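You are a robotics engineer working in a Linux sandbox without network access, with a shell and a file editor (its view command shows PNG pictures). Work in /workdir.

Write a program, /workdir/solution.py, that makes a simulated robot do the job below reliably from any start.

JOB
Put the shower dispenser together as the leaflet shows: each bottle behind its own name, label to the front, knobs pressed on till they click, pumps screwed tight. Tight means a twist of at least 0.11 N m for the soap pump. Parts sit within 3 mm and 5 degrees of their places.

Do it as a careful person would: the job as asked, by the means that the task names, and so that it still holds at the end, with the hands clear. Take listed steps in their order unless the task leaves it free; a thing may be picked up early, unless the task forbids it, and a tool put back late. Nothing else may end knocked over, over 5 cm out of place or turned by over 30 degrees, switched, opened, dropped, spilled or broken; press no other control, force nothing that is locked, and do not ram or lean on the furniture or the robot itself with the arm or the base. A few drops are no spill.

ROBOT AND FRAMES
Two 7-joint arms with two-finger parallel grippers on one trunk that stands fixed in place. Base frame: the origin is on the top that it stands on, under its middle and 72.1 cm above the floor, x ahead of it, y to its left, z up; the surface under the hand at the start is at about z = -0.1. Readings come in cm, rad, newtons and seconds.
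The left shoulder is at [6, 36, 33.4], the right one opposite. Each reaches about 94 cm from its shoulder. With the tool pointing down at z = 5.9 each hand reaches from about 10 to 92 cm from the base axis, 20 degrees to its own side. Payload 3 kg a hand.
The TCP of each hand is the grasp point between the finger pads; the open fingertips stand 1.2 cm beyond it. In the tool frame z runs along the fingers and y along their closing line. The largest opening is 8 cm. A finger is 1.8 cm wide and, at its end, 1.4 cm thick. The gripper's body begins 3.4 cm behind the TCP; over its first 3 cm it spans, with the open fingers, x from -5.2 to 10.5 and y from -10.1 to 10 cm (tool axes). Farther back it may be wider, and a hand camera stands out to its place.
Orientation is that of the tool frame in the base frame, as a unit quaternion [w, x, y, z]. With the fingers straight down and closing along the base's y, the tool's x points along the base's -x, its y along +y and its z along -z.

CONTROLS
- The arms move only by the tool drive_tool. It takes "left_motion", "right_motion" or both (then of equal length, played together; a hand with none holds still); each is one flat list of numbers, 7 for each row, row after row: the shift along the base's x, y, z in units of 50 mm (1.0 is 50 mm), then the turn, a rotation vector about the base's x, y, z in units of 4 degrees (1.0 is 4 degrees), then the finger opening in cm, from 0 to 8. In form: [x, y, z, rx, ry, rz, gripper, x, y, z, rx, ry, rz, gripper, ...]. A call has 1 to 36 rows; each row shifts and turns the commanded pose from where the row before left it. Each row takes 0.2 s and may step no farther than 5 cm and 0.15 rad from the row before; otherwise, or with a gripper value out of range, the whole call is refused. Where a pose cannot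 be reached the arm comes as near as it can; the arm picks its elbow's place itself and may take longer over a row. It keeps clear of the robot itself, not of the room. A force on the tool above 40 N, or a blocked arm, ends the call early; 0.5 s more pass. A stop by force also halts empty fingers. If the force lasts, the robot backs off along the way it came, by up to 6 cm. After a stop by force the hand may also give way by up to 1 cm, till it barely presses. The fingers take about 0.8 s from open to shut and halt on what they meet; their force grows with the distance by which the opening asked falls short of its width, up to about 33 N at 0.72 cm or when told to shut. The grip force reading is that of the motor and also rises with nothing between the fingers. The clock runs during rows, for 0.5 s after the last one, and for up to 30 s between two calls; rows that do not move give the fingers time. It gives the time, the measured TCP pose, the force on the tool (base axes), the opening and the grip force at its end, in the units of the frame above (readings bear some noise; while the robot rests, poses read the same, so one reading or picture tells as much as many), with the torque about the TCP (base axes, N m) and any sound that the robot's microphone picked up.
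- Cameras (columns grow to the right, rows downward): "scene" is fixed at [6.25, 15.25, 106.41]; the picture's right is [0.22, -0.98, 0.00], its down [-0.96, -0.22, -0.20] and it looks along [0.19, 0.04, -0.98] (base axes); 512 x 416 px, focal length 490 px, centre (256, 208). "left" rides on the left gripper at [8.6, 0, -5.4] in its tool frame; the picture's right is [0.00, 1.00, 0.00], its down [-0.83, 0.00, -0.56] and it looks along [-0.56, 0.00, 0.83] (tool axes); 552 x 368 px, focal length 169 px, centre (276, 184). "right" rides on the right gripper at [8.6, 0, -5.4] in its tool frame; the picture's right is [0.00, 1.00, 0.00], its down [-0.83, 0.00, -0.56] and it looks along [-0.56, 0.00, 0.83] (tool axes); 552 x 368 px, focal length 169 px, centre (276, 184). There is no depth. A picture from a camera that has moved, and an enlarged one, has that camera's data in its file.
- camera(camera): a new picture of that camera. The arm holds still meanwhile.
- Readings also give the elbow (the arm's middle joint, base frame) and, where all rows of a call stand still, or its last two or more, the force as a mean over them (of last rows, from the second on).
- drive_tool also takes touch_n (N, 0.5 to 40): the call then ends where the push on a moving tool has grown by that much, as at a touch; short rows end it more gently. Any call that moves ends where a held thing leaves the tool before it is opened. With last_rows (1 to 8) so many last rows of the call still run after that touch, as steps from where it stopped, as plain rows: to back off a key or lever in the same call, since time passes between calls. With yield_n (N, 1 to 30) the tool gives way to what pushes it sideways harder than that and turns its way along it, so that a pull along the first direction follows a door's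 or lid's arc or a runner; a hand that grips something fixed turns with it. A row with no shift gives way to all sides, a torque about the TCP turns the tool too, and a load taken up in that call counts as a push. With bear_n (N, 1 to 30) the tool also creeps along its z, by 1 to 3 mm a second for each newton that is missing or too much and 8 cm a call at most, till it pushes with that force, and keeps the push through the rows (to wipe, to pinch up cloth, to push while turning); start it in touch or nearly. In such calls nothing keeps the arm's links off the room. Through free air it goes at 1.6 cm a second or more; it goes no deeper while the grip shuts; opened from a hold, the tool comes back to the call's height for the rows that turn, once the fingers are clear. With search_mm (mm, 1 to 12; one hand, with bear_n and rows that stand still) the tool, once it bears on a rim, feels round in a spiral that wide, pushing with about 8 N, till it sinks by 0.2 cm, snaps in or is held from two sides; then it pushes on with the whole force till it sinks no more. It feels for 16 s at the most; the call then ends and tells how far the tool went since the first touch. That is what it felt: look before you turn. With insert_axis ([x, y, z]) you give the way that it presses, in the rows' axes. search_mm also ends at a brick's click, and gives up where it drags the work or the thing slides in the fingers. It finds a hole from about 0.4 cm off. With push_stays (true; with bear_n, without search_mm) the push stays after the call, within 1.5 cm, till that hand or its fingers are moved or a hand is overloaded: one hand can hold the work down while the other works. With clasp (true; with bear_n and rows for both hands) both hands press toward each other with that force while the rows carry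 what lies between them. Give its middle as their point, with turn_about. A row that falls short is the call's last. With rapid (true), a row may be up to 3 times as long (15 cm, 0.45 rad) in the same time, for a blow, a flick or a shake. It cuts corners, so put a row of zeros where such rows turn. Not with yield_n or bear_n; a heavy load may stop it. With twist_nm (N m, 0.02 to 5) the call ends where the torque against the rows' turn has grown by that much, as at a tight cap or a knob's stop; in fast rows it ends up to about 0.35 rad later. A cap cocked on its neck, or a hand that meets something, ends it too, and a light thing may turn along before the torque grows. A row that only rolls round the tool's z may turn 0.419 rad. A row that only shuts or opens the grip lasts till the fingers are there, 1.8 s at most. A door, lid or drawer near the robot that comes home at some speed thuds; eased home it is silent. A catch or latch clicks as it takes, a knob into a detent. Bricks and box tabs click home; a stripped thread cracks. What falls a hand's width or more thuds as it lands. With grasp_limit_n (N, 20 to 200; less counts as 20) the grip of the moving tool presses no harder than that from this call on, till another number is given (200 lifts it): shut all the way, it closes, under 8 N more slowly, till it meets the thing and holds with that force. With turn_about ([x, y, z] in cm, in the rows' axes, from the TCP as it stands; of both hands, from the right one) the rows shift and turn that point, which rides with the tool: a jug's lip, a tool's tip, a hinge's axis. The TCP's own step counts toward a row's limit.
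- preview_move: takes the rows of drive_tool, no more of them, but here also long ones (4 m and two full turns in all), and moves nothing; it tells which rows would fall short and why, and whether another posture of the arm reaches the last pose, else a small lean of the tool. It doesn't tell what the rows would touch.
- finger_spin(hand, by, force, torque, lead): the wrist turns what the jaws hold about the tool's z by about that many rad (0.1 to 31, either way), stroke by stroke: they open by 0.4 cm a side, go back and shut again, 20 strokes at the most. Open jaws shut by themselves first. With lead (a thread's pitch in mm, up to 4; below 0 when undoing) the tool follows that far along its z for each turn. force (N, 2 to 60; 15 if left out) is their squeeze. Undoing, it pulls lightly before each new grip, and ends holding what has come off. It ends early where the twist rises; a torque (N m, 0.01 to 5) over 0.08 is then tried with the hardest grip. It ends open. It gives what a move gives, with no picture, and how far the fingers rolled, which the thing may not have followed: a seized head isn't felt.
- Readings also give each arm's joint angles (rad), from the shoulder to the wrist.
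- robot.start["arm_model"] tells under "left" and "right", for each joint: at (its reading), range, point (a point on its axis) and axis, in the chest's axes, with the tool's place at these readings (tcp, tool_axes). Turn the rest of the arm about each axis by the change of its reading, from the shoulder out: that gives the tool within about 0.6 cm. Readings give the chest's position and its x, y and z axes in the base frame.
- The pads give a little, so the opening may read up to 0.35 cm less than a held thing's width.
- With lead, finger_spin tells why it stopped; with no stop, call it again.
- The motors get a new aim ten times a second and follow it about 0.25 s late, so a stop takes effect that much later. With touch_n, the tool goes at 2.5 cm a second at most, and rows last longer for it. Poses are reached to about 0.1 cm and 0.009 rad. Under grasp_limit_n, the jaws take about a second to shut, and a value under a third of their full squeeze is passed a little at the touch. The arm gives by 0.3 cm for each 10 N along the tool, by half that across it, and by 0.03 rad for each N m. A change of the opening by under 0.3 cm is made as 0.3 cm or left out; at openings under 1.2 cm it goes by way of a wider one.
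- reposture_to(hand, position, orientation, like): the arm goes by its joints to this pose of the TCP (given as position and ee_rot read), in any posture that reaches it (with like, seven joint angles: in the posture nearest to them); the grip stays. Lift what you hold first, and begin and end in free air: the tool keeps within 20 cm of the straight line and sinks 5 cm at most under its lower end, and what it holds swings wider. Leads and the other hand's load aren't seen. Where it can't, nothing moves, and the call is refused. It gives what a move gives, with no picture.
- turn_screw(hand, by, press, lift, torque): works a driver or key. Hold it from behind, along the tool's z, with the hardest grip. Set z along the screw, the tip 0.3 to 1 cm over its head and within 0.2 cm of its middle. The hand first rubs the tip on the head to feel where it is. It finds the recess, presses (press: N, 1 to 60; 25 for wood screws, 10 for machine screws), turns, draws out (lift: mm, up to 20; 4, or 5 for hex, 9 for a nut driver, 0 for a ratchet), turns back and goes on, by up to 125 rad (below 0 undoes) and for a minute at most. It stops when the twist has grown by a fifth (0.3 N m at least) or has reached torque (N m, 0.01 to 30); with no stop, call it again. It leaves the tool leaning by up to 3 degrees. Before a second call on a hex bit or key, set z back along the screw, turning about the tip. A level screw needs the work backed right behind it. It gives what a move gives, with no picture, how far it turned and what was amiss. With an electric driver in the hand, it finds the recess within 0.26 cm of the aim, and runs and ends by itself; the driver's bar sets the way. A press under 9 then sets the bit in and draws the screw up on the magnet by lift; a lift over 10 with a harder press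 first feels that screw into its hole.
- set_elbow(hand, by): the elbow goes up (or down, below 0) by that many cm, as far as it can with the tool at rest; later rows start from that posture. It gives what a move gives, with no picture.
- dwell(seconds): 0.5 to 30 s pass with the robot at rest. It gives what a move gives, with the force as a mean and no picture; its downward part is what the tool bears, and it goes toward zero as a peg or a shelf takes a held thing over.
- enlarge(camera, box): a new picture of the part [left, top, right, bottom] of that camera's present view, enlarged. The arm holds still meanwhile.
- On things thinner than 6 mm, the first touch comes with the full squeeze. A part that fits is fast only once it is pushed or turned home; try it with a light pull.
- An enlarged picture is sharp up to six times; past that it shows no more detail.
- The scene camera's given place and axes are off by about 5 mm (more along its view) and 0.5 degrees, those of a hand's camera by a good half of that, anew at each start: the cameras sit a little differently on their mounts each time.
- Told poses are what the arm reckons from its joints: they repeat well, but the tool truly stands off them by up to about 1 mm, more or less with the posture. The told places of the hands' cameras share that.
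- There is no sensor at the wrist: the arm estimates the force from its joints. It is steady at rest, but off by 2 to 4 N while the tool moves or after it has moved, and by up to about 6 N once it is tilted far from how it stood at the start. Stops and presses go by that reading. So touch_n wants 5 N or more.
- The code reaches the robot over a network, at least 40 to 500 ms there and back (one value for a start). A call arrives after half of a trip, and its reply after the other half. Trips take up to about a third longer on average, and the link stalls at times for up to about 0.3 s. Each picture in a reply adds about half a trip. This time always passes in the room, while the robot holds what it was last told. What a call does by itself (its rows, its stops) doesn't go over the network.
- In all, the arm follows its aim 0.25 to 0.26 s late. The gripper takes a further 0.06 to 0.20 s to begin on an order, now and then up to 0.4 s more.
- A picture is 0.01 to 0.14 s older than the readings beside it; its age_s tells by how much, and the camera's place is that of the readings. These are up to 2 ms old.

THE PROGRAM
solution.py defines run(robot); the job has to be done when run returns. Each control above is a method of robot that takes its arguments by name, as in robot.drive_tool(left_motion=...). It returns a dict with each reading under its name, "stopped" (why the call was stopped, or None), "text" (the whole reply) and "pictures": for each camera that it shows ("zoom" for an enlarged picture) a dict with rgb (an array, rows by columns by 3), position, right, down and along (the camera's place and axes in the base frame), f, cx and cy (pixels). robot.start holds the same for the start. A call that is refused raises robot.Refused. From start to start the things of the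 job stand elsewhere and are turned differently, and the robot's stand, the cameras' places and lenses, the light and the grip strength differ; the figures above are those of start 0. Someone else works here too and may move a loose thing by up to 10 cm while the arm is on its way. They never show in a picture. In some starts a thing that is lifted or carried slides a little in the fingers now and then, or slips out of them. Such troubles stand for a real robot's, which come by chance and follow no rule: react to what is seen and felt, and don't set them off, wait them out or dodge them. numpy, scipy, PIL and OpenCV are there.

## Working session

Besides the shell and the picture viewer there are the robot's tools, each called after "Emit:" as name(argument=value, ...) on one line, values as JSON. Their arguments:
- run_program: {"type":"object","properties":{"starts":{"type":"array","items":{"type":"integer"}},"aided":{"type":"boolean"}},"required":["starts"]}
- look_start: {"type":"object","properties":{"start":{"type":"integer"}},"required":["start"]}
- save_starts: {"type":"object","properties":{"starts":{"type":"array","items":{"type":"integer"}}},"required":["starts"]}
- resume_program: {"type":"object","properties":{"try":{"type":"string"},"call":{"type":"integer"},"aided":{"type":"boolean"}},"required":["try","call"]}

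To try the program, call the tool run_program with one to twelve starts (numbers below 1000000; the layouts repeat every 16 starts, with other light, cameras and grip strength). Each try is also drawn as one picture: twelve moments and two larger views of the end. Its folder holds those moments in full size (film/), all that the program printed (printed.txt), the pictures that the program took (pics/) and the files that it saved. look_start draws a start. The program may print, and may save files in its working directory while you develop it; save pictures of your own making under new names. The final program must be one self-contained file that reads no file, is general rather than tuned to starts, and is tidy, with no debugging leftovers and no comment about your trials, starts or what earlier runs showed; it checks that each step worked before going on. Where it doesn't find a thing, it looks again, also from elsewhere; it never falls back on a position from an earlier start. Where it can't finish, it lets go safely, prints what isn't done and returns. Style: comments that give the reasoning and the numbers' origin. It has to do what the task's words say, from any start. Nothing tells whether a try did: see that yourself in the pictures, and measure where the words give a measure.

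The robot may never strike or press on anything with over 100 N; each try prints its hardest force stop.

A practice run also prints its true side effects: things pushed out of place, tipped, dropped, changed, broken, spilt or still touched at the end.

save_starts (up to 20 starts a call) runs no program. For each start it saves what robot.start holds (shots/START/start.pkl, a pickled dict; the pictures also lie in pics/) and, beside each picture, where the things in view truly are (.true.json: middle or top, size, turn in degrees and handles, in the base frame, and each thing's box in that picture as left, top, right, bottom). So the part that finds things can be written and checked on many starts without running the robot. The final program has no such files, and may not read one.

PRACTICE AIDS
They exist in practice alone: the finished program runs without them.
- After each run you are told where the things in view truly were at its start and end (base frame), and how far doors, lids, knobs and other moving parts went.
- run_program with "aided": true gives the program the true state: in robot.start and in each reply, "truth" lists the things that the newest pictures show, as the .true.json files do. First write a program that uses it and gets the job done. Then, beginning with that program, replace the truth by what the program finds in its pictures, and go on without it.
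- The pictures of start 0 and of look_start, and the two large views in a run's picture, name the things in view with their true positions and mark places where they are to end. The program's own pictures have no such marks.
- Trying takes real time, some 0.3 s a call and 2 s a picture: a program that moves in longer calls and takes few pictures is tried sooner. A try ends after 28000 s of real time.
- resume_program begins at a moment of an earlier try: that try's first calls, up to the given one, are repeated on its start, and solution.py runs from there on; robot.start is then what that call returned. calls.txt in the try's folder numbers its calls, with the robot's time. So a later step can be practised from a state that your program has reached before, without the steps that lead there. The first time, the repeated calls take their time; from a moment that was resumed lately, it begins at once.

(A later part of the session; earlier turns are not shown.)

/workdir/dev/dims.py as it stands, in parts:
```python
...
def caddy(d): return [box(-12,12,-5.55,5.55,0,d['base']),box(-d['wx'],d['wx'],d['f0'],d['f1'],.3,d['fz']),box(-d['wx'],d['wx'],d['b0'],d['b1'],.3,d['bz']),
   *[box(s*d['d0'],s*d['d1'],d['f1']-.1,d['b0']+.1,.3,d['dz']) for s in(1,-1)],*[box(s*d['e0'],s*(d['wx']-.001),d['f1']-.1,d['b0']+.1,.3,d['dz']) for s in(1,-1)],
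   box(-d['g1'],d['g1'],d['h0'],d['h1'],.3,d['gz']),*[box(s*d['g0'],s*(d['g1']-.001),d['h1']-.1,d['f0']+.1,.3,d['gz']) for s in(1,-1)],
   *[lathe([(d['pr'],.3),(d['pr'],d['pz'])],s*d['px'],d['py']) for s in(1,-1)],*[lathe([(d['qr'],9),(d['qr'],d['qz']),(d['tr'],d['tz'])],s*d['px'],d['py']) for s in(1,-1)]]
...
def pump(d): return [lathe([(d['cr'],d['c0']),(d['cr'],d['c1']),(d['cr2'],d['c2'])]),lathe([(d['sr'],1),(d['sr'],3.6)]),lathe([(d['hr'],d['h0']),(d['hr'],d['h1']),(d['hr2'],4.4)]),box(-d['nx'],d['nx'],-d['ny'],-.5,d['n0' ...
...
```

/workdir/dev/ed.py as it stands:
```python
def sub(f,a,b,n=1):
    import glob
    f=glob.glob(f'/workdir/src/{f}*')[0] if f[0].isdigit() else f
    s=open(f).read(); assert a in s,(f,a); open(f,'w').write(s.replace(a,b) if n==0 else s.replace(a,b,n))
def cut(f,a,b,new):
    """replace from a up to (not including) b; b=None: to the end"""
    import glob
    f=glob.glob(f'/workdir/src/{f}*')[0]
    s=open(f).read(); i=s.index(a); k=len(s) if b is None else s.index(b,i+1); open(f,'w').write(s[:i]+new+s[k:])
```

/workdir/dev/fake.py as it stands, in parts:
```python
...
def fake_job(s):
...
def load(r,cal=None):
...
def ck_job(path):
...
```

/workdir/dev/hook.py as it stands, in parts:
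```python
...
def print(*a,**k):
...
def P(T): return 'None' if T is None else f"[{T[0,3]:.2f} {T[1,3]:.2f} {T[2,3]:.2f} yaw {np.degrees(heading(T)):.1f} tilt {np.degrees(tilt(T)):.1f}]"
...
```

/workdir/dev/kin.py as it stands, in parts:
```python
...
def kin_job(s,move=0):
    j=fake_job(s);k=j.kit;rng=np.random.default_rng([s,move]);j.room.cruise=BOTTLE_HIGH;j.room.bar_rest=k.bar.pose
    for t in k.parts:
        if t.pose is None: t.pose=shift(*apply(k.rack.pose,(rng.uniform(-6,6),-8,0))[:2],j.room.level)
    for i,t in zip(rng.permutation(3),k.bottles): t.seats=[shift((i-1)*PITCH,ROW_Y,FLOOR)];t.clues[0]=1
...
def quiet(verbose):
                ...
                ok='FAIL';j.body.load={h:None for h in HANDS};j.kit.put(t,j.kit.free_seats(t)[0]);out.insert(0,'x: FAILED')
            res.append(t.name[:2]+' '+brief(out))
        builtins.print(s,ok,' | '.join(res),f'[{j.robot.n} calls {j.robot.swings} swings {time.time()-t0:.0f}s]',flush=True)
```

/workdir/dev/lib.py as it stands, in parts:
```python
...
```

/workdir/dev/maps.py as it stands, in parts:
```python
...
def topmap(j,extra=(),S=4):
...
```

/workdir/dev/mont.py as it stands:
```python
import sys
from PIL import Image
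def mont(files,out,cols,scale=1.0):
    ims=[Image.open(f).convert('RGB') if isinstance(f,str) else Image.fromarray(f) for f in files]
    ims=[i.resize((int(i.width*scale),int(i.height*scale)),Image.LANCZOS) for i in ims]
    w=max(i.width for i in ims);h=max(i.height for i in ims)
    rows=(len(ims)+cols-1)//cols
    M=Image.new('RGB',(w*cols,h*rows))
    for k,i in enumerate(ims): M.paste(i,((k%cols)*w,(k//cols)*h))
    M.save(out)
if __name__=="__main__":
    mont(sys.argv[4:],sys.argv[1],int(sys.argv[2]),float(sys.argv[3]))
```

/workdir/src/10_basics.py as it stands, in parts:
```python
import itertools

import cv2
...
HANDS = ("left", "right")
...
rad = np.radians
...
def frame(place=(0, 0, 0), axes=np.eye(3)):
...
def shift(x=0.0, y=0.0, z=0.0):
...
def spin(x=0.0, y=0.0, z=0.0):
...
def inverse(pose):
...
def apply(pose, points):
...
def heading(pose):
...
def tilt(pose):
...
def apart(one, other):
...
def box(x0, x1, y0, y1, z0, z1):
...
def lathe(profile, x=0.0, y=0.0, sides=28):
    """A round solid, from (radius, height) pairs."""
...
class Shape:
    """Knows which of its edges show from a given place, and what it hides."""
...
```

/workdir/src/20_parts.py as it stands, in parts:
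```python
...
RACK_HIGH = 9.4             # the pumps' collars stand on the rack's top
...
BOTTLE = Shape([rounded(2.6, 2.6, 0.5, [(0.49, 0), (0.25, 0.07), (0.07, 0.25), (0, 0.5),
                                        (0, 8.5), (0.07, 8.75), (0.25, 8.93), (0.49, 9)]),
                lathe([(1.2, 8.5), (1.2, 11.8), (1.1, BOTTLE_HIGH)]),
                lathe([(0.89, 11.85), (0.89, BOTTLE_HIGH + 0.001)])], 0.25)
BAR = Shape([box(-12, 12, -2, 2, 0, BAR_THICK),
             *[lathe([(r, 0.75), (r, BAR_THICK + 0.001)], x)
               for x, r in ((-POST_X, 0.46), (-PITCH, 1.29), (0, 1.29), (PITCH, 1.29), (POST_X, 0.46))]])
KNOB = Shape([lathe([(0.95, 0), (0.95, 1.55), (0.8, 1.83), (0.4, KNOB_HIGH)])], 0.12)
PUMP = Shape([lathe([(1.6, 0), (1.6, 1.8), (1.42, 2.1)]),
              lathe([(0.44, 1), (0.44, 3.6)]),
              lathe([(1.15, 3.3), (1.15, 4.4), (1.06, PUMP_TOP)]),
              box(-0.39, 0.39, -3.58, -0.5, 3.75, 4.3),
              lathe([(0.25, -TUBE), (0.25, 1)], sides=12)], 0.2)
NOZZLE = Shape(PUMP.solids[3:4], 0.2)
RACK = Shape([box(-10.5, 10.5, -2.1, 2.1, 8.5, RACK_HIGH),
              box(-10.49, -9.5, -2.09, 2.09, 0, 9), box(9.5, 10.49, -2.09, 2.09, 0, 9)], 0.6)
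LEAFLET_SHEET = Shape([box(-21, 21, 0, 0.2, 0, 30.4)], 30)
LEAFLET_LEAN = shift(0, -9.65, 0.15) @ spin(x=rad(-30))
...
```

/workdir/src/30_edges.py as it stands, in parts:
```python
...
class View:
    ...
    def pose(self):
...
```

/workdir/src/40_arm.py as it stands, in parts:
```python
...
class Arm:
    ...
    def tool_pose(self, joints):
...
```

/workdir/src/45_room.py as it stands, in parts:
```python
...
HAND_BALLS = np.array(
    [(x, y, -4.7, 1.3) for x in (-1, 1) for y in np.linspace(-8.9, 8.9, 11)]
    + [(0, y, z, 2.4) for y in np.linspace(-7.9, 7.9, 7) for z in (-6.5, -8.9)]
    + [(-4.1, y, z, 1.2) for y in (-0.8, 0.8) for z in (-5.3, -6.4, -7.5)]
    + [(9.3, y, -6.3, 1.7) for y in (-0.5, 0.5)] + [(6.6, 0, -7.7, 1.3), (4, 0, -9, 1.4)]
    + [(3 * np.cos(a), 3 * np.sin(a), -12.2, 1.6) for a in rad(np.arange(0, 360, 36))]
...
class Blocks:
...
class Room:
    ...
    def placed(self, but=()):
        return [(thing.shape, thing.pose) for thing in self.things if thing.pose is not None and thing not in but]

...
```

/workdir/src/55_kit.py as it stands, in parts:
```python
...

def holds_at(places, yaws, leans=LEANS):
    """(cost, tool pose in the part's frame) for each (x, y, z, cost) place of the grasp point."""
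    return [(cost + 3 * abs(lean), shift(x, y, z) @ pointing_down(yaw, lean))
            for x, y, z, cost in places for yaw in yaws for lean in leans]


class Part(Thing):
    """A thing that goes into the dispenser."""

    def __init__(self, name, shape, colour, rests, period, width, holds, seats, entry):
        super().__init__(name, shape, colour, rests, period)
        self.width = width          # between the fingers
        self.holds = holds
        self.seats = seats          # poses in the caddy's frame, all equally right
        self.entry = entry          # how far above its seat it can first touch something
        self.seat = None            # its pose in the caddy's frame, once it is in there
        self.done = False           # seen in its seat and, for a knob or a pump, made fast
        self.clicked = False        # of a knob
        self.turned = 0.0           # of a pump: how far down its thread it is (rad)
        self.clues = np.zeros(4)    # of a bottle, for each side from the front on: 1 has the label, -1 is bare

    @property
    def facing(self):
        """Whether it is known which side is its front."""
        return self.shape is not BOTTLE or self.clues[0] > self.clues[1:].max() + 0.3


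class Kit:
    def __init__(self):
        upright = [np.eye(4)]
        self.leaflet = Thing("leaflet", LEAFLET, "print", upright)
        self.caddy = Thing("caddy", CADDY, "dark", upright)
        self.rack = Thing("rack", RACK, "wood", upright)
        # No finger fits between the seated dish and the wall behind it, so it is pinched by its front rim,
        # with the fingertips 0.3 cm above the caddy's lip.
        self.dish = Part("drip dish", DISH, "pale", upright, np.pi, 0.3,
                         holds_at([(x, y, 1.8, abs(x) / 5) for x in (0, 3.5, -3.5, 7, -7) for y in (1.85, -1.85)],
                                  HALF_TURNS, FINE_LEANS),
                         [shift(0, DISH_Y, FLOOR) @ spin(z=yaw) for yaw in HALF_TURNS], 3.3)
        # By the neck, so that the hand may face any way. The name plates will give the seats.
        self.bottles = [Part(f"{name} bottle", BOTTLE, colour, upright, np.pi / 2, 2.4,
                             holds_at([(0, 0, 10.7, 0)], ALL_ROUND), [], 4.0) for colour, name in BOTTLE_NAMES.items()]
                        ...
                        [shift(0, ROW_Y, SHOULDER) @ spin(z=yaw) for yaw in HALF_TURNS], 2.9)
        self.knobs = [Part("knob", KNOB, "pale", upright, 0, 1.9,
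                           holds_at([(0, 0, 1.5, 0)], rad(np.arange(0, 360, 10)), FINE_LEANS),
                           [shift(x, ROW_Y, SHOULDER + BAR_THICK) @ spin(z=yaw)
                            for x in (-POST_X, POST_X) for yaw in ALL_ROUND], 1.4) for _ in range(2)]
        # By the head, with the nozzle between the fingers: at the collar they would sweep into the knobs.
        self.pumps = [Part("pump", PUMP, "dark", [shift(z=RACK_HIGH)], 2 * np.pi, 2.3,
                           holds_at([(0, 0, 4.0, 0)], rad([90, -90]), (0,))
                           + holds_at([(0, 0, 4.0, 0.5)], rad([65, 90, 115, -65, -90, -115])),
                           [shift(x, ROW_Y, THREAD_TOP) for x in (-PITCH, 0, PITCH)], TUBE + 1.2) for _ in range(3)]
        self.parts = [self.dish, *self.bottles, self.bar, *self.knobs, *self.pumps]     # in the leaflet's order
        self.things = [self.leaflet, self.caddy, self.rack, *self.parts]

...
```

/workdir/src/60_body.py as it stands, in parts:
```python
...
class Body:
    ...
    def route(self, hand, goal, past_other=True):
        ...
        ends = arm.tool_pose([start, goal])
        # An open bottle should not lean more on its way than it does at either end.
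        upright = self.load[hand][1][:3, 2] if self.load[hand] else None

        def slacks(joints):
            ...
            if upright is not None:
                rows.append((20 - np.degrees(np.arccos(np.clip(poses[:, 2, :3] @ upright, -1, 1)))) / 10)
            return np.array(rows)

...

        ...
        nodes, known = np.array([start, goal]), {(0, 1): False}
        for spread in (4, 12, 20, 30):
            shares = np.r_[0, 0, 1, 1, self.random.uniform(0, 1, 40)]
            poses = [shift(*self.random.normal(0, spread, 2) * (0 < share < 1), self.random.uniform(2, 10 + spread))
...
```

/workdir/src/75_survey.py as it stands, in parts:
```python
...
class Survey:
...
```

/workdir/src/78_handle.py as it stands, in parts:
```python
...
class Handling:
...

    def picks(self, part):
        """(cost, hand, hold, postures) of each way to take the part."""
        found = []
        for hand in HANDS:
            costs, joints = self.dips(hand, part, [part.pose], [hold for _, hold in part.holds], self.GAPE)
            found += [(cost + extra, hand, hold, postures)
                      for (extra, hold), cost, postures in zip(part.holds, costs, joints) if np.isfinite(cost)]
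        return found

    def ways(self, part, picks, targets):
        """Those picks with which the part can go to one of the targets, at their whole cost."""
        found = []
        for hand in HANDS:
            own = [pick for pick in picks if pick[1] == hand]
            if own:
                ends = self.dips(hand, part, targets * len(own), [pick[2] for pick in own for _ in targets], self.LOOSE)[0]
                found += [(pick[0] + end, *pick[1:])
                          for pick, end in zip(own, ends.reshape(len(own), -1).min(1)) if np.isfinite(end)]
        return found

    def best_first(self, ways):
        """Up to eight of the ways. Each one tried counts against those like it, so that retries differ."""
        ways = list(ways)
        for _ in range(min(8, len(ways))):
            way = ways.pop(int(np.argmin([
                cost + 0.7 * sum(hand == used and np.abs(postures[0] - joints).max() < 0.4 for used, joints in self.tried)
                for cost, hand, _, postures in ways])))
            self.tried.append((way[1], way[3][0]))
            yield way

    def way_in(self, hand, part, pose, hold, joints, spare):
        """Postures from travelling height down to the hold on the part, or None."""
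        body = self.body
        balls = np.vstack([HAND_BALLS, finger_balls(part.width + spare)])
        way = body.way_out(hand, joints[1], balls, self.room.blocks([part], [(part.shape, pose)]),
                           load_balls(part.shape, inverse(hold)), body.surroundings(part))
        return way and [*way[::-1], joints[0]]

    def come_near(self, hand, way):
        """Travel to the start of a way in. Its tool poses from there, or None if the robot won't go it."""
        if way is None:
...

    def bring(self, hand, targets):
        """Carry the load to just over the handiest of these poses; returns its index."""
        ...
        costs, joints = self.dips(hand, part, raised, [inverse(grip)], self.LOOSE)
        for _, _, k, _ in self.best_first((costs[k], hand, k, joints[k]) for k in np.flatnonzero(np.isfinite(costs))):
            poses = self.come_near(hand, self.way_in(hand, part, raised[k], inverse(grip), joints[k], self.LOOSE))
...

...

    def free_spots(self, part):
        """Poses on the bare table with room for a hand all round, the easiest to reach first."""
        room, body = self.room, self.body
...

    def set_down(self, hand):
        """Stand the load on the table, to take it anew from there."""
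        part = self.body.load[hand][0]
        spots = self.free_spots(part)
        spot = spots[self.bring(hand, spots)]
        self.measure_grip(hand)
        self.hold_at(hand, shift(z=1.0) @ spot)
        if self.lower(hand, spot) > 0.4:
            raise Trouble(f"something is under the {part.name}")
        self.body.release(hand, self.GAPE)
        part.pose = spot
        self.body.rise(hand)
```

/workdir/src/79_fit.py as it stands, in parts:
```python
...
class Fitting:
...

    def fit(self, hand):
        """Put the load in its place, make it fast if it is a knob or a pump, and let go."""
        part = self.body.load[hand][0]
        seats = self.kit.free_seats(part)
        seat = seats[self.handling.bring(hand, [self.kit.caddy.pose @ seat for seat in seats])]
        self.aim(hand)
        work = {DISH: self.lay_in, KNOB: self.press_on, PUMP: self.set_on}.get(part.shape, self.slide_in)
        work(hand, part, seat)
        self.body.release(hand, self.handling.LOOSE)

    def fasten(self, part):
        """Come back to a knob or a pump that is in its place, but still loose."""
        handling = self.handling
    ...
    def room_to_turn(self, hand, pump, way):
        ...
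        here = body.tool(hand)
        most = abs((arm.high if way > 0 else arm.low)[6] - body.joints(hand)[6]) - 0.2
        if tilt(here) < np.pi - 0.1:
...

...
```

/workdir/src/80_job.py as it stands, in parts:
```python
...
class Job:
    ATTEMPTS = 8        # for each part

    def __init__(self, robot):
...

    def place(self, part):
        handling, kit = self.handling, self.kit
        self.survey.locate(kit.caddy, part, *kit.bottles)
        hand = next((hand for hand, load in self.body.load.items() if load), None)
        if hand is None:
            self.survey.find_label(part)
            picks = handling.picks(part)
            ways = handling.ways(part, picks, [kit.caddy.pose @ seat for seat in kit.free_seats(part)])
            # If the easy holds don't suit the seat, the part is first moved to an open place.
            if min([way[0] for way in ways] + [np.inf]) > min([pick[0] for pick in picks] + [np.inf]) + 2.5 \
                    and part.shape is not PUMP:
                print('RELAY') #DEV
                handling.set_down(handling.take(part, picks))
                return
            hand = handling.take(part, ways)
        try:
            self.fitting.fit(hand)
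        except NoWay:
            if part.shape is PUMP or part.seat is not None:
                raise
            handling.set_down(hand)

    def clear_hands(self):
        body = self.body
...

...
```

```bash
cd /workdir/dev && cat > /tmp/e.py <<'EOF'
from ed import *
sub('79','(arm.high if way > 0 else arm.low)','(arm.high if way * arm.roll_sign > 0 else arm.low)')
sub('60','''        # An open bottle should not lean more on its way than it does at either end.
        upright = self.load[hand][1][:3, 2] if self.load[hand] else None
''','''        # A load is kept as upright as the arm allows: an open bottle should not lean, and others may shift.
        upright, lean = self.load[hand][1][:3, 2] if self.load[hand] else None, 20
''')
sub('60',"rows.append((20 - np.degrees(","rows.append((lean - np.degrees(")
sub('60','''        for spread in (4, 12, 20, 30):
''','''        for spread, lean in ((4, 20), (12, 20), (20, 40), (30, 60), (30, 90)):
''')
EOF
python /tmp/e.py 2>&1 || PYTHONPATH=. python /tmp/e.py; cat > t8.py <<'EOF'
from fake import *
for f in ('4/ck_t56','6/ck_t69','10/ck_t104'):
    j=ck_job(f'../runs/027_start{f}.pkl');b=j.body;H=j.handling;part,grip=b.load['right']
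    c,q=H.dips('right',part,[shift(z=.2)@j.kit.caddy.pose@s for s in part.seats],[inverse(grip)],.7);k=c.argmin()
    w=H.way_in('right',part,j.kit.caddy.pose@part.seats[k],inverse(grip),q[k],.7)
    for n in range(3):
        t=time.time();r=b.route('right',w[0],False);print(f,c,w[0],r and len(r),round(time.time()-t,1))
    if r:
        for x in r: print('    ',x,P(b.arms['right'].tool_pose(x)[0]))
EOF
python t8.py
```

```text
Traceback (most recent call last):
  File "/tmp/e.py", line 1, in <module>
    from ed import *
ModuleNotFoundError: No module named 'ed'
4/ck_t56 [1.605   inf] [ 0.569 -0.457 -0.174  2.944 -0.215  0.648  1.69 ] 2 0.2
4/ck_t56 [1.605   inf] [ 0.569 -0.457 -0.174  2.944 -0.215  0.648  1.69 ] 2 0.3
4/ck_t56 [1.605   inf] [ 0.569 -0.457 -0.174  2.944 -0.215  0.648  1.69 ] 2 0.2
     [ 0.103 -0.741 -0.562  2.926 -0.595  0.418  0.896] [43.14 -47.90 30.59 yaw 128.4 tilt 150.4]
     [ 0.569 -0.457 -0.174  2.944 -0.215  0.648  1.69 ] [35.64 -23.12 19.14 yaw 116.6 tilt 176.9]
6/ck_t69 [0.924   inf] [ 0.945 -0.365 -0.263  2.87  -0.144  0.619 -0.496] 2 0.3
6/ck_t69 [0.924   inf] [ 0.945 -0.365 -0.263  2.87  -0.144  0.619 -0.496] 2 0.2
6/ck_t69 [0.924   inf] [ 0.945 -0.365 -0.263  2.87  -0.144  0.619 -0.496] 2 0.2
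     [ 0.506 -0.667 -0.598  2.861  0.15   0.417 -1.102] [46.87 -34.30 30.71 yaw -125.6 tilt 145.5]
     [ 0.945 -0.365 -0.263  2.87  -0.144  0.619 -0.496] [32.31 -13.01 18.96 yaw -104.8 tilt 179.2]
10/ck_t104 [1.702   inf] [ 1.673 -0.253 -0.681  2.689  0.213  0.525 -1.266] 3 0.4
10/ck_t104 [1.702   inf] [ 1.673 -0.253 -0.681  2.689  0.213  0.525 -1.266] 2 0.2
10/ck_t104 [1.702   inf] [ 1.673 -0.253 -0.681  2.689  0.213  0.525 -1.266] 3 0.5
     [ 0.584 -0.578 -0.553  2.937  2.019 -0.476 -1.165] [34.10 -45.73 21.41 yaw 121.0 tilt 152.6]
     [ 1.367  0.138 -0.791  2.221  0.501  0.808 -1.599] [50.05 -3.04 23.86 yaw -74.8 tilt 164.6]
     [ 1.673 -0.253 -0.681  2.689  0.213  0.525 -1.266] [26.84 1.79 21.31 yaw -60.6 tilt 163.0]
```

```bash
cd /workdir/dev && export PYTHONPATH=/workdir/dev && cat > /tmp/e.py <<'EOF'
from ed import *
cut('55','def holds_at','    @property','''def holds_at(places, yaws, leans=LEANS):
    """(cost, tool pose in the part's frame) for each (x, y, z, cost) place of the grasp point."""
    return [(cost + 3 * abs(lean), shift(x, y, z) @ pointing_down(yaw, lean))
            for x, y, z, cost in places for yaw in yaws for lean in leans]


def lying(shape, tip=np.pi / 2, roll=0.0):
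    """The pose of a shape that has fallen over, on the table's top and centred on the origin."""
    pose = spin(y=tip) @ spin(z=roll)
    corners = apply(pose, shape.corners[shape.corners[:, 2] >= 0])
    return shift(*-corners.mean(0)[:2], -corners[:, 2].min()) @ pose


# A round part that has fallen over is taken by its neck, flank or collar: the width there, and the grasp
# point's height on the part and distance over its axis, which keeps the fingertips off the table.
FALLEN_HOLDS = {BOTTLE: (2.4, 10.7, 0.0), KNOB: (1.9, 1.5, 0.55), PUMP: (3.2, 1.55, 0.2)}


class Part(Thing):
    """A thing that goes into the dispenser."""

    def __init__(self, name, shape, colour, rests, period, width, holds, seats, entry):
        super().__init__(name, shape, colour, rests, period)
        self.usual = width, holds
        self.width = width          # between the fingers
        self.holds = holds
        self.seats = seats          # poses in the caddy's frame, all equally right
        self.entry = entry          # how far above its seat it can first touch something
        self.seat = None            # its pose in the caddy's frame, once it is in there
        self.done = False           # seen in its seat and, for a knob or a pump, made fast
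        self.clicked = False        # of a knob
        self.turned = 0.0           # of a pump: how far down its thread it is (rad)
        self.clues = np.zeros(4)    # of a bottle, for each side from the front on: 1 has the label, -1 is bare

    def choose_holds(self):
        """A fallen part is taken with the hand leaning toward its top, so that the hand can also stand it up."""
        self.width, self.holds = self.usual
        if self.shape in FALLEN_HOLDS and tilt(self.pose) > 0.5:
            self.width, z, over = FALLEN_HOLDS[self.shape]
            top = spin(z=np.arctan2(self.pose[2, 1], self.pose[2, 0])) @ shift(over, 0, z)
            self.holds = [(abs(lean - 0.8), top @ pointing_down(yaw, lean * np.cos(yaw)))
                          for yaw in HALF_TURNS for lean in (0.55, 0.7, 0.85, 1.0, 1.2, 1.4)]

''')
sub('55','BOTTLE, colour, upright, np.pi / 2','BOTTLE, colour, [*upright, lying(BOTTLE)], np.pi / 2')
sub('55','KNOB, "pale", upright, 0','KNOB, "pale", [*upright, lying(KNOB)], 0')
sub('10','import itertools\n','import copy\nimport itertools\n')
cut('78','    def picks(self','    def best_first','''    def picks(self, part):
        """(cost, hand, hold, postures) of each way to take the part."""
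        found = []
        part.choose_holds()
        for hand in HANDS:
            costs, joints = self.dips(hand, part, [part.pose], [hold for _, hold in part.holds], self.GAPE)
            found += [(cost + extra, hand, hold, postures)
                      for (extra, hold), cost, postures in zip(part.holds, costs, joints) if np.isfinite(cost)]
        return sorted(found, key=lambda pick: pick[0])

    def costs(self, hand, part, holds, poses, spare):
        """A table of what it costs to have the part in each of these holds (rows) at each of these poses."""
        costs = self.dips(hand, part, list(poses) * len(holds), [hold for hold in holds for _ in poses], spare)[0]
        return costs.reshape(len(holds), -1)

    def ways(self, part, picks, targets, onward=0.0):
        """Those picks with which the part can go to one of the targets, at their whole cost, the cheapest first."""
        found = []
        for hand in HANDS:
            own = [pick for pick in picks if pick[1] == hand]
            if own and len(targets):
                ends = (self.costs(hand, part, [pick[2] for pick in own], targets, self.LOOSE) + onward).min(1)
                found += [(pick[0] + end, *pick[1:]) for pick, end in zip(own, ends) if np.isfinite(end)]
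        return sorted(found, key=lambda way: way[0])

    def free_spots(self, part, hands):
        """Upright poses with room all round, well within these hands' reach. A pump stands only in the rack."""
        room, body, kit = self.room, self.body, self.kit
        yaws = np.array([spin(z=heading(kit.caddy.pose) + yaw) for yaw in ALL_ROUND])
        if part.shape is PUMP:
            others = [pump.pose for pump in kit.pumps if pump.name != part.name and pump.pose is not None]
            return np.vstack([frame(hole) @ yaws for hole in apply(kit.rack.pose, RACK_HOLES)
                              if all(apart(frame(hole), pose) > 2 for pose in others)])
        spots = apply(room.table, list(itertools.product(np.arange(-71, -15, 4), np.arange(-60, 61, 4), [room.level])))
        poses = np.array([frame(spot) @ yaws for spot in spots])
        blocks = Blocks(room.placed([part]) + [(BAR, room.bar_rest)] + body.fixed)
        gaps = blocks.gap(*carried(poses.reshape(-1, 4, 4), load_balls(part.shape, np.eye(4))), 8.0).reshape(len(spots), -1)
        unease = sum(np.maximum(np.abs(np.linalg.norm((spots - body.arms[hand].shoulder)[:, :2], axis=1) - 51) - 12, 0)
                     for hand in hands) - 2 * gaps.max(1)
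        chosen = []
        for k in np.argsort(unease):
            if len(chosen) < 5 and gaps[k].max() > 2 and all(np.linalg.norm(spots[k] - spots[other]) > 9 for other in chosen):
                chosen.append(k)
        return poses[chosen][gaps[chosen] > 2]

    def stations(self, part, hand):
        """Poses in which this hand might stand the part, and what it would cost to get it from each to its seat."""
        upright = copy.copy(part)
        upright.width, holds = part.usual
        extras, holds = (np.array(column) for column in zip(*holds))
        seats = [self.kit.caddy.pose @ seat for seat in self.kit.free_seats(part)]
        poses, costs = [], []
        for taker in HANDS:
            spots = self.free_spots(part, {hand, taker})
            if len(spots):
                onward = extras + self.costs(taker, upright, holds, seats, self.LOOSE).min(1)
                best = np.argsort(onward)[:3]
                poses += list(spots)
                costs += list((onward[best, None] + self.costs(taker, upright, holds[best], spots, self.GAPE)).min(0))
        # A spot with no known way on is still better than none.
        return poses, np.minimum(costs, 20)

''')
cut('78','    def bring(self','        for _, _, k, _ in self','''    def bring(self, hand, targets, onward=0.0):
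        """Carry the load to just over the handiest of these poses; returns its index."""
        part, grip = self.body.load[hand]
        raised = [shift(z=0.2) @ target for target in targets]
        costs, joints = self.dips(hand, part, raised, [inverse(grip)], self.LOOSE)
        costs += onward
''')
cut('78','''    def free_spots(self, part):
''',None,'''    def set_down(self, hand):
        """Stand the load on the table or in the rack, to take it anew from there."""
        part = self.body.load[hand][0]
        spots, onward = self.stations(part, hand)
        spot = spots[self.bring(hand, spots, onward)]
        print('   station', P(spot)) #DEV
        self.measure_grip(hand)
        self.hold_at(hand, shift(z=1.0 - part.shape.corners[:, 2].min()) @ spot)
        if self.lower(hand, spot, speed=2.0) > 0.4:
            raise Trouble(f"something is under the {part.name}")
        self.body.release(hand, self.GAPE)
        part.pose = spot
        self.body.rise(hand)


''')
cut('80','    def place(self','    def clear_hands','''    def place(self, part):
        """Carry the part to its seat or, if no good hold suits both ends, to a spot from where one does."""
        handling, kit = self.handling, self.kit
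        self.survey.locate(kit.caddy, part, *kit.bottles)
        hand = next((hand for hand, load in self.body.load.items() if load), None)
        if hand is None:
            if tilt(part.pose) < 0.5:
                self.survey.find_label(part)
            picks = handling.picks(part)
            seats = [kit.caddy.pose @ seat for seat in kit.free_seats(part) if part.is_ready]
            ways = handling.ways(part, picks, seats)
            if picks and (not ways or ways[0][0] > picks[0][0] + self.DETOUR):
                relays = handling.ways(part, picks[:20], *handling.stations(part, picks[0][1]))
                if not ways or (relays and relays[0][0] + self.DETOUR < ways[0][0]):
                    print('RELAY') #DEV
                    return handling.set_down(handling.take(part, relays))
            hand = handling.take(part, ways)
        if not (part.is_ready and self.fitting.fit(hand)):
            handling.set_down(hand)

''')
sub('80','''    ATTEMPTS = 8        # for each part
''','''    ATTEMPTS = 12       # for each part
    DETOUR = 2.0        # the cost of setting a part down on the way, against that of awkward postures
''')
cut('79','    def fit(self','        self.aim(hand)','''    def fit(self, hand):
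        """Put the load in its place, make it fast if it is a knob or a pump, and let go. False if it can't get there."""
        part = self.body.load[hand][0]
        seats = self.kit.free_seats(part)
        try:
            seat = seats[self.handling.bring(hand, [self.kit.caddy.pose @ seat for seat in seats])]
        except NoWay:
            return False
''')
sub('79','''        self.body.release(hand, self.handling.LOOSE)

''','''        self.body.release(hand, self.handling.LOOSE)
        return True

''')
sub('55','''self.clues[1:].max() + 0.3
''','''self.clues[1:].max() + 0.3

    @property
    def is_ready(self):
        """Whether it can go to its seat in the holds chosen. A pump is screwed on by its head only."""
        return self.facing and (self.shape is not PUMP or self.width == self.usual[0])
''')
sub('55','''[Part("knob", KNOB''','''[Part(f"{nth} knob", KNOB''')
sub('55','''1.4) for _ in range(2)]''','''1.4) for nth in ("first", "second")]''')
sub('55','''[Part("pump", PUMP''','''[Part(f"{nth} pump", PUMP''')
sub('55','''TUBE + 1.2) for _ in range(3)]''','''TUBE + 1.2)
                      for nth in ("first", "second", "third")]''')
sub('45','''        return [(thing.shape, thing.pose) for thing in self.things if thing.pose is not None and thing not in but]''','''        names = [thing.name for thing in but]
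        return [(thing.shape, thing.pose) for thing in self.things if thing.pose is not None and thing.name not in names]''')
EOF
python /tmp/e.py; python - <<'EOF'
from fake import *
for s in range(16):
    j=fake_job(s);print(s,[apply(inverse(j.kit.rack.pose),p.pose[:3,3]).round(2) for p in j.kit.pumps])
EOF
grep -h '^pump \[\|^rack' ../runs/027_start{4,5,6}/log.txt
```

```text
rack [39.78 -47.56 0.13 yaw -94.8 tilt 0.0] 
pump [40.43 -40.61 9.52 yaw -95.9 tilt 0.0] True
pump [39.74 -47.55 9.53 yaw -97.8 tilt 0.0] True
pump [39.14 -54.44 9.52 yaw -96.5 tilt 0.0] True
rack [35.34 -51.41 -0.02 yaw -92.6 tilt 0.0] 
pump [35.71 -44.46 9.36 yaw -93.3 tilt 0.0] True
pump [35.37 -51.43 9.36 yaw -130.3 tilt 0.0] True
pump [35.01 -58.40 9.35 yaw -92.6 tilt 0.0] True
rack [40.86 -42.13 -0.08 yaw 91.0 tilt 0.0] 
pump [40.85 -35.14 9.30 yaw -89.3 tilt 0.0] True
pump [40.89 -42.14 9.30 yaw -87.5 tilt 0.0] True
pump [40.93 -49.18 9.30 yaw -89.6 tilt 0.0] TrueTraceback (most recent call last):
  File "<stdin>", line 1, in <module>
  File "/workdir/dev/fake.py", line 1, in <module>
    from lib import *
  File "/workdir/dev/lib.py", line 3, in <module>
    for _f in sorted(glob.glob('/workdir/src/*.py')): exec(compile(open(_f).read(),_f,'exec'))
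                                                      ~~~~^^^^^^^^^^^^^^^^^^^^^^^^^^^^^^^^^^^^
  File "/workdir/src/10_basics.py", line 4, in <module>
    import cv2
ModuleNotFoundError: No module named 'cv2'
```

```bash
cd /workdir/dev; ls ../runs/027_start13/v*pick.jpg | tail -2; f=$(ls ../runs/027_start13/v*pick.jpg | tail -1); g=$(ls ../runs/027_start13/v*grip.jpg | tail -3|head -1); ls ../runs/027_start13/pics | tail -40 | grep png | tr '\n' ' '; python mont.py /tmp/m.png 2 1 $f $g
```

```text
../runs/027_start13/v058_pick.jpg
../runs/027_start13/v066_pick.jpg
539_zoom.png 540_zoom.png 545_right.png 548_zoom.png 556_zoom.png 561_zoom.png 562_zoom.png 567_zoom.png 568_zoom.png 616_zoom.png 617_zoom.png 622_right.png 625_zoom.png 632_zoom.png 638_zoom.png 639_zoom.png 645_zoom.png 646_zoom.png 693_zoom.png 694_zoom.png 
```

View /tmp/m.png

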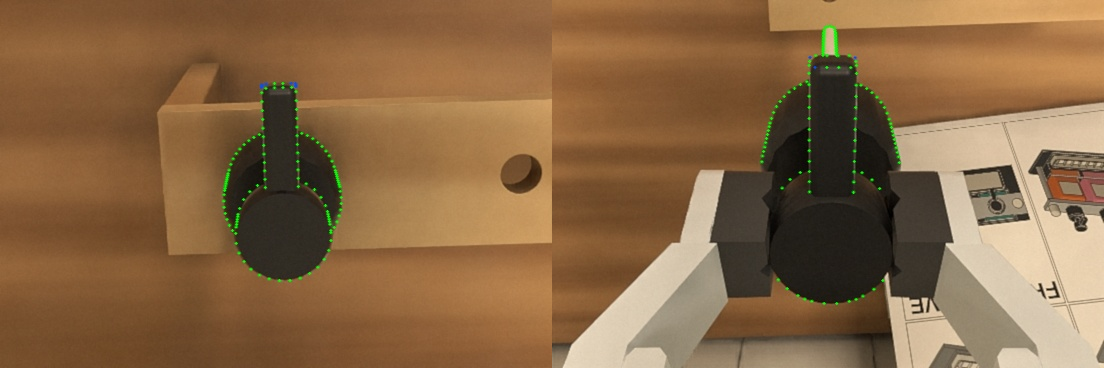

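```bash
cd /workdir/dev && python - <<'EOF'
from ed import *
cut('20','RACK = Shape','LEAFLET_SHEET','''RACK_HOLES = [(x, 0, RACK_HIGH) for x in (-7, 0, 7)]
RACK = Shape([box(-10.5, 10.5, -2.1, 2.1, 8.5, RACK_HIGH),
              box(-10.49, -9.5, -2.09, 2.09, 0, 9), box(9.5, 10.49, -2.09, 2.09, 0, 9),
              *[lathe([(0.58, z - 0.05), (0.58, z + 0.001)], x) for x, _, z in RACK_HOLES]], 0.4)
''')
sub('dev/kin.py'.replace('dev/',''),"res.append(t.name[:2]","res.append(t.name.split()[-1][:2]")
EOF
cat > par.sh <<'EOF'
#!/bin/bash
# par.sh script opts -- items : splits the items over two processes
export OMP_NUM_THREADS=1 OPENBLAS_NUM_THREADS=1
cmd=(); while [ "$1" != "--" ]; do cmd+=("$1"); shift; done; shift
a=();b=();i=0; for x in "$@"; do if (( i++ % 2 )); then b+=($x); else a+=($x); fi; done
timeout 570 python "${cmd[@]}" "${a[@]}" > /tmp/a.txt 2>&1 & timeout 570 python "${cmd[@]}" "${b[@]}" > /tmp/b.txt 2>&1; wait; cat /tmp/a.txt /tmp/b.txt
EOF
chmod +x par.sh; ./par.sh kin.py -- $(seq 0 15)
```

```text
0 OK di r1.1 | bo l1.4 | bo l3.1 | bo l2.0 | ba l0.5 | kn r0.2 | kn r2.0 | pu r0.1 | pu r0.1 | pu l0.3 [297 calls 47 swings 18s]
2 OK di l1.6 | bo r0.2 | bo r0.1 | bo l0.3 | ba l0.2 | kn l2.5 | kn r1.7 | pu r0.1 | pu r0.2 | pu r0.2 [291 calls 41 swings 15s]
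4 OK di r5.2 | bo r0.1 | bo r0.1 | bo l0.2 | ba l0.2 | kn l0.3 | kn r2.6 | pu r0.8 | pu r0.6 | pu r0.2 [293 calls 41 swings 20s]
6 OK di l2.4 | bo r0.2 | bo r0.1 | bo l0.4 | ba l0.2 | kn l2.2 | kn l2.2 | pu r0.7 | pu r0.7 | pu r1.0 [294 calls 42 swings 14s]
8 OK di l2.2 | bo r0.3 | bo r0.1 | bo l0.1 | ba l0.2 | kn l0.9 | kn r1.7 | pu r0.5 | pu r0.3 | pu r0.2 [293 calls 41 swings 15s]
10 OK di r7.3 l0.7 | bo r0.2 | bo r0.1 | bo l0.1 | ba l0.2 | kn l1.7 | kn r3.5 | pu r1.3 | pu r1.1 | pu r0.6 [316 calls 49 swings 27s]
12 OK di l3.1 | bo r0.5 | bo r0.4 | bo r0.1 | ba l0.2 | kn l0.1 | kn r2.6 | pu r0.2 | pu r0.2 | pu r0.5 [291 calls 41 swings 18s]
14 OK di l3.5 | bo r1.6 | bo r0.4 | bo l0.3 | ba l0.2 | kn l1.0 | kn r2.0 | pu r0.6 | pu r1.3 | pu r1.6 [299 calls 42 swings 15s]
1 OK di r0.7 | bo l2.7 | bo l1.1 | bo r2.4 | ba l0.7 | kn r4.8 | kn r0.5 | pu r0.1 | pu r0.1 | pu r0.3 [299 calls 45 swings 15s]
3 OK di r3.9 | bo l0.2 | bo r0.4 | bo r0.1 | ba l0.3 | kn r1.4 | kn r1.1 | pu r0.1 | pu r0.4 | pu r0.8 [288 calls 40 swings 14s]
5 FAIL di r3.5 l0.8 | bo l0.3 | bo l1.3 | bo l0.1 | ba l3.2 | kn !FAILED !e first knob is out of reach !e first knob is out of reach !e first knob is out of reach !e first knob is out of reach !e first knob is out of reach !e first knob is out of reach !e first knob is out of reach !e first kno | kn !FAILED ! second knob is out of reach ! second knob is out of reach ! second knob is out of reach ! second knob is out of reach ! second knob is out of reach ! second knob is out of reach ! second knob is out of reach ! second kno | pu r1.7 | pu r1.8 | pu r1.9 [290 calls 46 swings 41s]
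7 OK di r6.6 | bo r0.6 | bo r1.7 | bo l0.1 | ba l0.1 | kn r6.0 | kn r4.6 | pu r1.7 | pu r1.8 | pu r1.9 [308 calls 47 swings 55s]
9 FAIL di l2.0 | bo r2.3 | bo r2.9 n r3.0 n l3.6 n l4.3 n r4.9 r5.2 l6.9 n r7.1 n !ioner bottle is out of reach l3.6 n r4.5 n l4.3 n r4.9 r5.1 | bo l1.0 | ba r2.0 | kn !FAILED !e first knob is out of reach !e first knob is out of reach !e first knob is out of reach !e first knob is out of reach !e first knob is out of reach !e first knob is out of reach !e first knob is out of reach !e first kno | kn r1.4 | pu l0.2 | pu l0.4 | pu r1.1 [303 calls 61 swings 49s]
11 OK di l2.9 | bo l0.0 | bo l0.0 | bo l0.1 | ba l0.2 | kn l0.7 | kn r2.4 | pu r0.4 | pu r0.6 | pu r1.2 [289 calls 37 swings 18s]
13 OK di r5.3 | bo l0.6 | bo r1.2 | bo l0.1 | ba l0.2 | kn l1.2 | kn l1.1 | pu r0.8 | pu r1.3 | pu r1.6 [297 calls 42 swings 23s]
15 OK di l3.7 | bo l0.6 | bo r0.5 | bo l0.1 | ba l0.2 | kn r1.3 | kn r2.2 | pu r0.1 | pu r0.1 | pu r0.2 [292 calls 42 swings 14s]
```

```bash
cd /workdir/dev && grep -h '^knob\|^caddy\|^rack\|^drip dish \[' ../runs/027_start{5,9}/log.txt; cat > t9.py <<'EOF'
from kin import *
from maps import topmap
ims=[]
for s in (5,9):
    j=ck_job(f'../runs/027_start{s}/ck_0.pkl');k=j.kit;b=j.body
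    for stage in (0,1):
        if stage:
            for t in k.parts[:5]: k.put(t,k.free_seats(t)[0])
        for kn in k.knobs:
            pk=j.handling.picks(kn)
            hs=holds_at([(0,0,1.5,0)],rad(np.arange(0,360,10)),np.arange(-1.3,1.31,.1));G=np.array([kn.pose@h for _,h in hs])
            g=b.tool_gap(G,HAND_BALLS,b.surroundings(kn));f=b.tool_gap(G,finger_balls(3.3),b.surroundings(kn));f2=b.tool_gap(G,finger_balls(2.6),b.surroundings(kn))
            print(s,stage,P(kn.pose),len(pk),pk and round(pk[0][0],1),'free hand',np.sum(g>.5),np.sum((g>.5)&(f>0)),np.sum((g>.5)&(f2>0)))
    im=topmap(j,S=10)[250:850,700:1400];ims.append(im)
cv2.imwrite('/tmp/m.png',np.hstack(ims))
EOF
python t9.py
```

```text
caddy [29.69 -21.46 -0.02 yaw -73.6 tilt 0.0] 
rack [35.34 -51.41 -0.02 yaw -92.6 tilt 0.0] 
drip dish [20.15 -53.82 -0.01 yaw 84.1 tilt 0.0] True
knob [30.95 -39.00 -0.02 yaw 6.7 tilt 0.0] True
knob [14.82 -46.65 -0.02 yaw 4.5 tilt 0.0] True
caddy [26.88 -14.12 -0.30 yaw -52.7 tilt 0.0] 
rack [51.66 -25.88 -0.30 yaw -47.0 tilt 0.0] 
drip dish [33.29 -41.61 -0.30 yaw 107.3 tilt 0.0] True
knob [43.67 -34.77 -0.30 yaw 1.1 tilt 0.0] True
knob [42.80 -26.83 -0.29 yaw -1.6 tilt 0.0] True
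5 0 [30.95 -39.00 -0.02 yaw 6.7 tilt 0.0] 4 3.6 free hand 20 20 20
5 0 [14.82 -46.65 -0.02 yaw 4.5 tilt 0.0] 24 4.9 free hand 72 72 72
5 1 [30.95 -39.00 -0.02 yaw 6.7 tilt 0.0] 4 3.6 free hand 17 17 17
5 1 [14.82 -46.65 -0.02 yaw 4.5 tilt 0.0] 31 4.5 free hand 100 100 100
9 0 [43.67 -34.77 -0.30 yaw 1.1 tilt 0.0] 135 0.1 free hand 205 205 205
9 0 [42.80 -26.83 -0.29 yaw -1.6 tilt 0.0] 3 2.6 free hand 4 4 4
9 1 [43.67 -34.77 -0.30 yaw 1.1 tilt 0.0] 146 0.1 free hand 218 218 218
9 1 [42.80 -26.83 -0.29 yaw -1.6 tilt 0.0] 0 [] free hand 3 3 3
```

View /tmp/m.png

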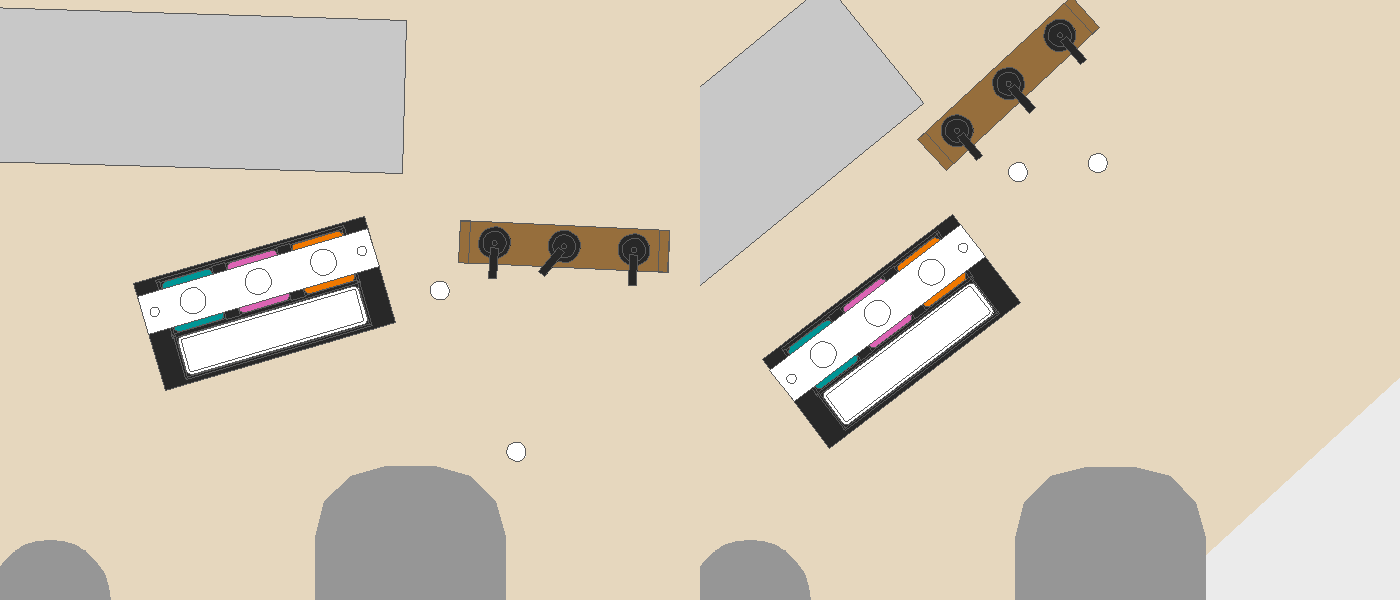

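```bash
cd /workdir/dev && python - <<'EOF'
from ed import *
sub('55','''FALLEN_HOLDS = {''','''FALLEN_HOLDS = {''')
sub('55','''

class Part(Thing):''','''# Less good holds for tight corners: a knob off the pads' middle, a bottle from the side.
SPARE_HOLDS = {KNOB: [(cost, spin(z=yaw) @ hold) for yaw in rad(np.arange(0, 360, 6)) for cost, hold in
                      holds_at([(x, 0, 1.65, 1.0) for x in (0.5, -0.5)], [0], np.arange(-0.9, 0.91, 0.15))],
               BOTTLE: holds_at([(0, 0, 10.7, 0)], ALL_ROUND + rad(15), (*LEANS, 0.9, -0.9, -1.2))}


class Part(Thing):''')
sub('55','''    def choose_holds(self):''','''    def choose_holds(self, cornered):''')
sub('55','''        self.width, self.holds = self.usual
        if self''','''        self.width, self.holds = self.usual
        if cornered:
            self.holds = self.holds + SPARE_HOLDS.get(self.shape, [])
        if self''')
cut('78','    def picks(self','    def costs','''    def picks(self, part, cornered=False):
        """(cost, hand, hold, postures) of each way to take the part, the cheapest first."""
        found = []
        part.choose_holds(cornered)
        for hand in HANDS:
            costs, joints = self.dips(hand, part, [part.pose], [hold for _, hold in part.holds], self.GAPE)
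            found += [(cost + extra, hand, hold, postures)
                      for (extra, hold), cost, postures in zip(part.holds, costs, joints) if np.isfinite(cost)]
        if not cornered and sum(pick[0] < 3 for pick in found) < 5:
            return self.picks(part, True)
        return sorted(found, key=lambda pick: pick[0])

''')
sub('kin.py','''    for t in k.parts:
        if t.pose is None:''','''    if s==5: k.knobs[1].pose=shift(14.82,-46.65,j.room.level)
    for t in k.parts:
        if t.pose is None:''')
EOF
cat > t9.py <<'EOF'
from kin import *
out=quiet(False);j=kin_job(9)
for t in j.kit.parts[:2]: j.assemble(t)
out=quiet(True);b=j.body;r0=b.route
def route(hand,goal,past_other=True):
    r=r0(hand,goal,past_other);print('  ROUTE',hand,past_other,bool(r),P(b.arms[hand].tool_pose(goal)[0]),ball_gap(b.balls(hand,goal),b.balls(other_than(hand))));return r
b.route=route
j.assemble(j.kit.parts[2])
EOF
python t9.py | cut -c1-200 | head -60
```

```text
take conditioner bottle left 3.67 [0.00 0.00 10.70 yaw 120.0 tilt 145.6] [ 2.051 -0.167  0.156  2.978 -0.104  0.921 -0.105]
  ROUTE left False False [-3.80 19.70 27.50 yaw 43.0 tilt 145.6] [31.065]
   no way no clear way for the left arm
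take conditioner bottle right 4.14 [0.00 0.00 10.70 yaw 15.0 tilt 162.8] [ 0.888  0.867  1.008  1.863 -0.828  1.248  0.226]
  ROUTE right False True [-29.05 17.45 32.81 yaw -36.8 tilt 135.6] [-3.358]
  ROUTE left True True [21.98 8.27 34.00 yaw 120.0 tilt 180.0] [16.968]
  ROUTE right True False [-29.05 17.45 32.81 yaw -36.8 tilt 135.6] [-0.702]
   no way no clear way for the right arm
take conditioner bottle left 4.36 [0.00 0.00 10.70 yaw -60.0 tilt 145.6] [ 2.164 -0.165  0.033  2.978 -0.132  0.923 -3.227]
  ROUTE left False False [-3.80 19.70 27.50 yaw -137.0 tilt 145.6] [30.471]
   no way no clear way for the left arm
take conditioner bottle right 4.64 [0.00 0.00 10.70 yaw -60.0 tilt 180.0] [-0.132 -1.68   1.575  2.05   1.67   1.618  0.212]
  ROUTE right False False [-14.10 17.54 29.60 yaw -127.5 tilt 175.4] [9.213]
   no way no clear way for the right arm
take conditioner bottle left 4.09 [0.00 0.00 10.70 yaw 105.0 tilt 145.6] [ 2.422 -0.183 -0.17   2.997 -0.313  0.916 -0.123]
  ROUTE left False True [-3.80 19.70 27.50 yaw 28.0 tilt 145.6] [31.828]
  ROUTE left True True [-3.80 19.70 27.50 yaw 28.0 tilt 145.6] [31.828]
   legs 2 drift [ 0.002 -0.    -0.002 -0.    -0.001  0.     0.001]
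   width 2.4
  ROUTE left False True [24.61 -7.31 27.50 yaw 52.0 tilt 145.6] [-4.295]
  ROUTE right True True [54.86 -18.23 48.00 yaw -160.0 tilt 180.0] [31.284]
  ROUTE left True True [24.61 -7.31 27.50 yaw 52.0 tilt 145.6] [8.938]
   legs 2 drift [ 0.001  0.    -0.001  0.     0.    -0.    -0.   ] [ 1.499  0.251 -0.18   2.223 -0.474  1.108 -0.61 ]
   lowered [-0.00 0.00 -0.50 yaw 0.0 tilt 0.0] [0. 0. 0.] False
  ROUTE left False True [20.74 -7.13 17.64 yaw 177.0 tilt 168.5] [14.987]
  ROUTE right True True [45.46 -21.65 48.00 yaw -160.0 tilt 180.0] [10.804]
  ROUTE left True True [20.74 -7.13 17.64 yaw 177.0 tilt 168.5] [13.377]
```

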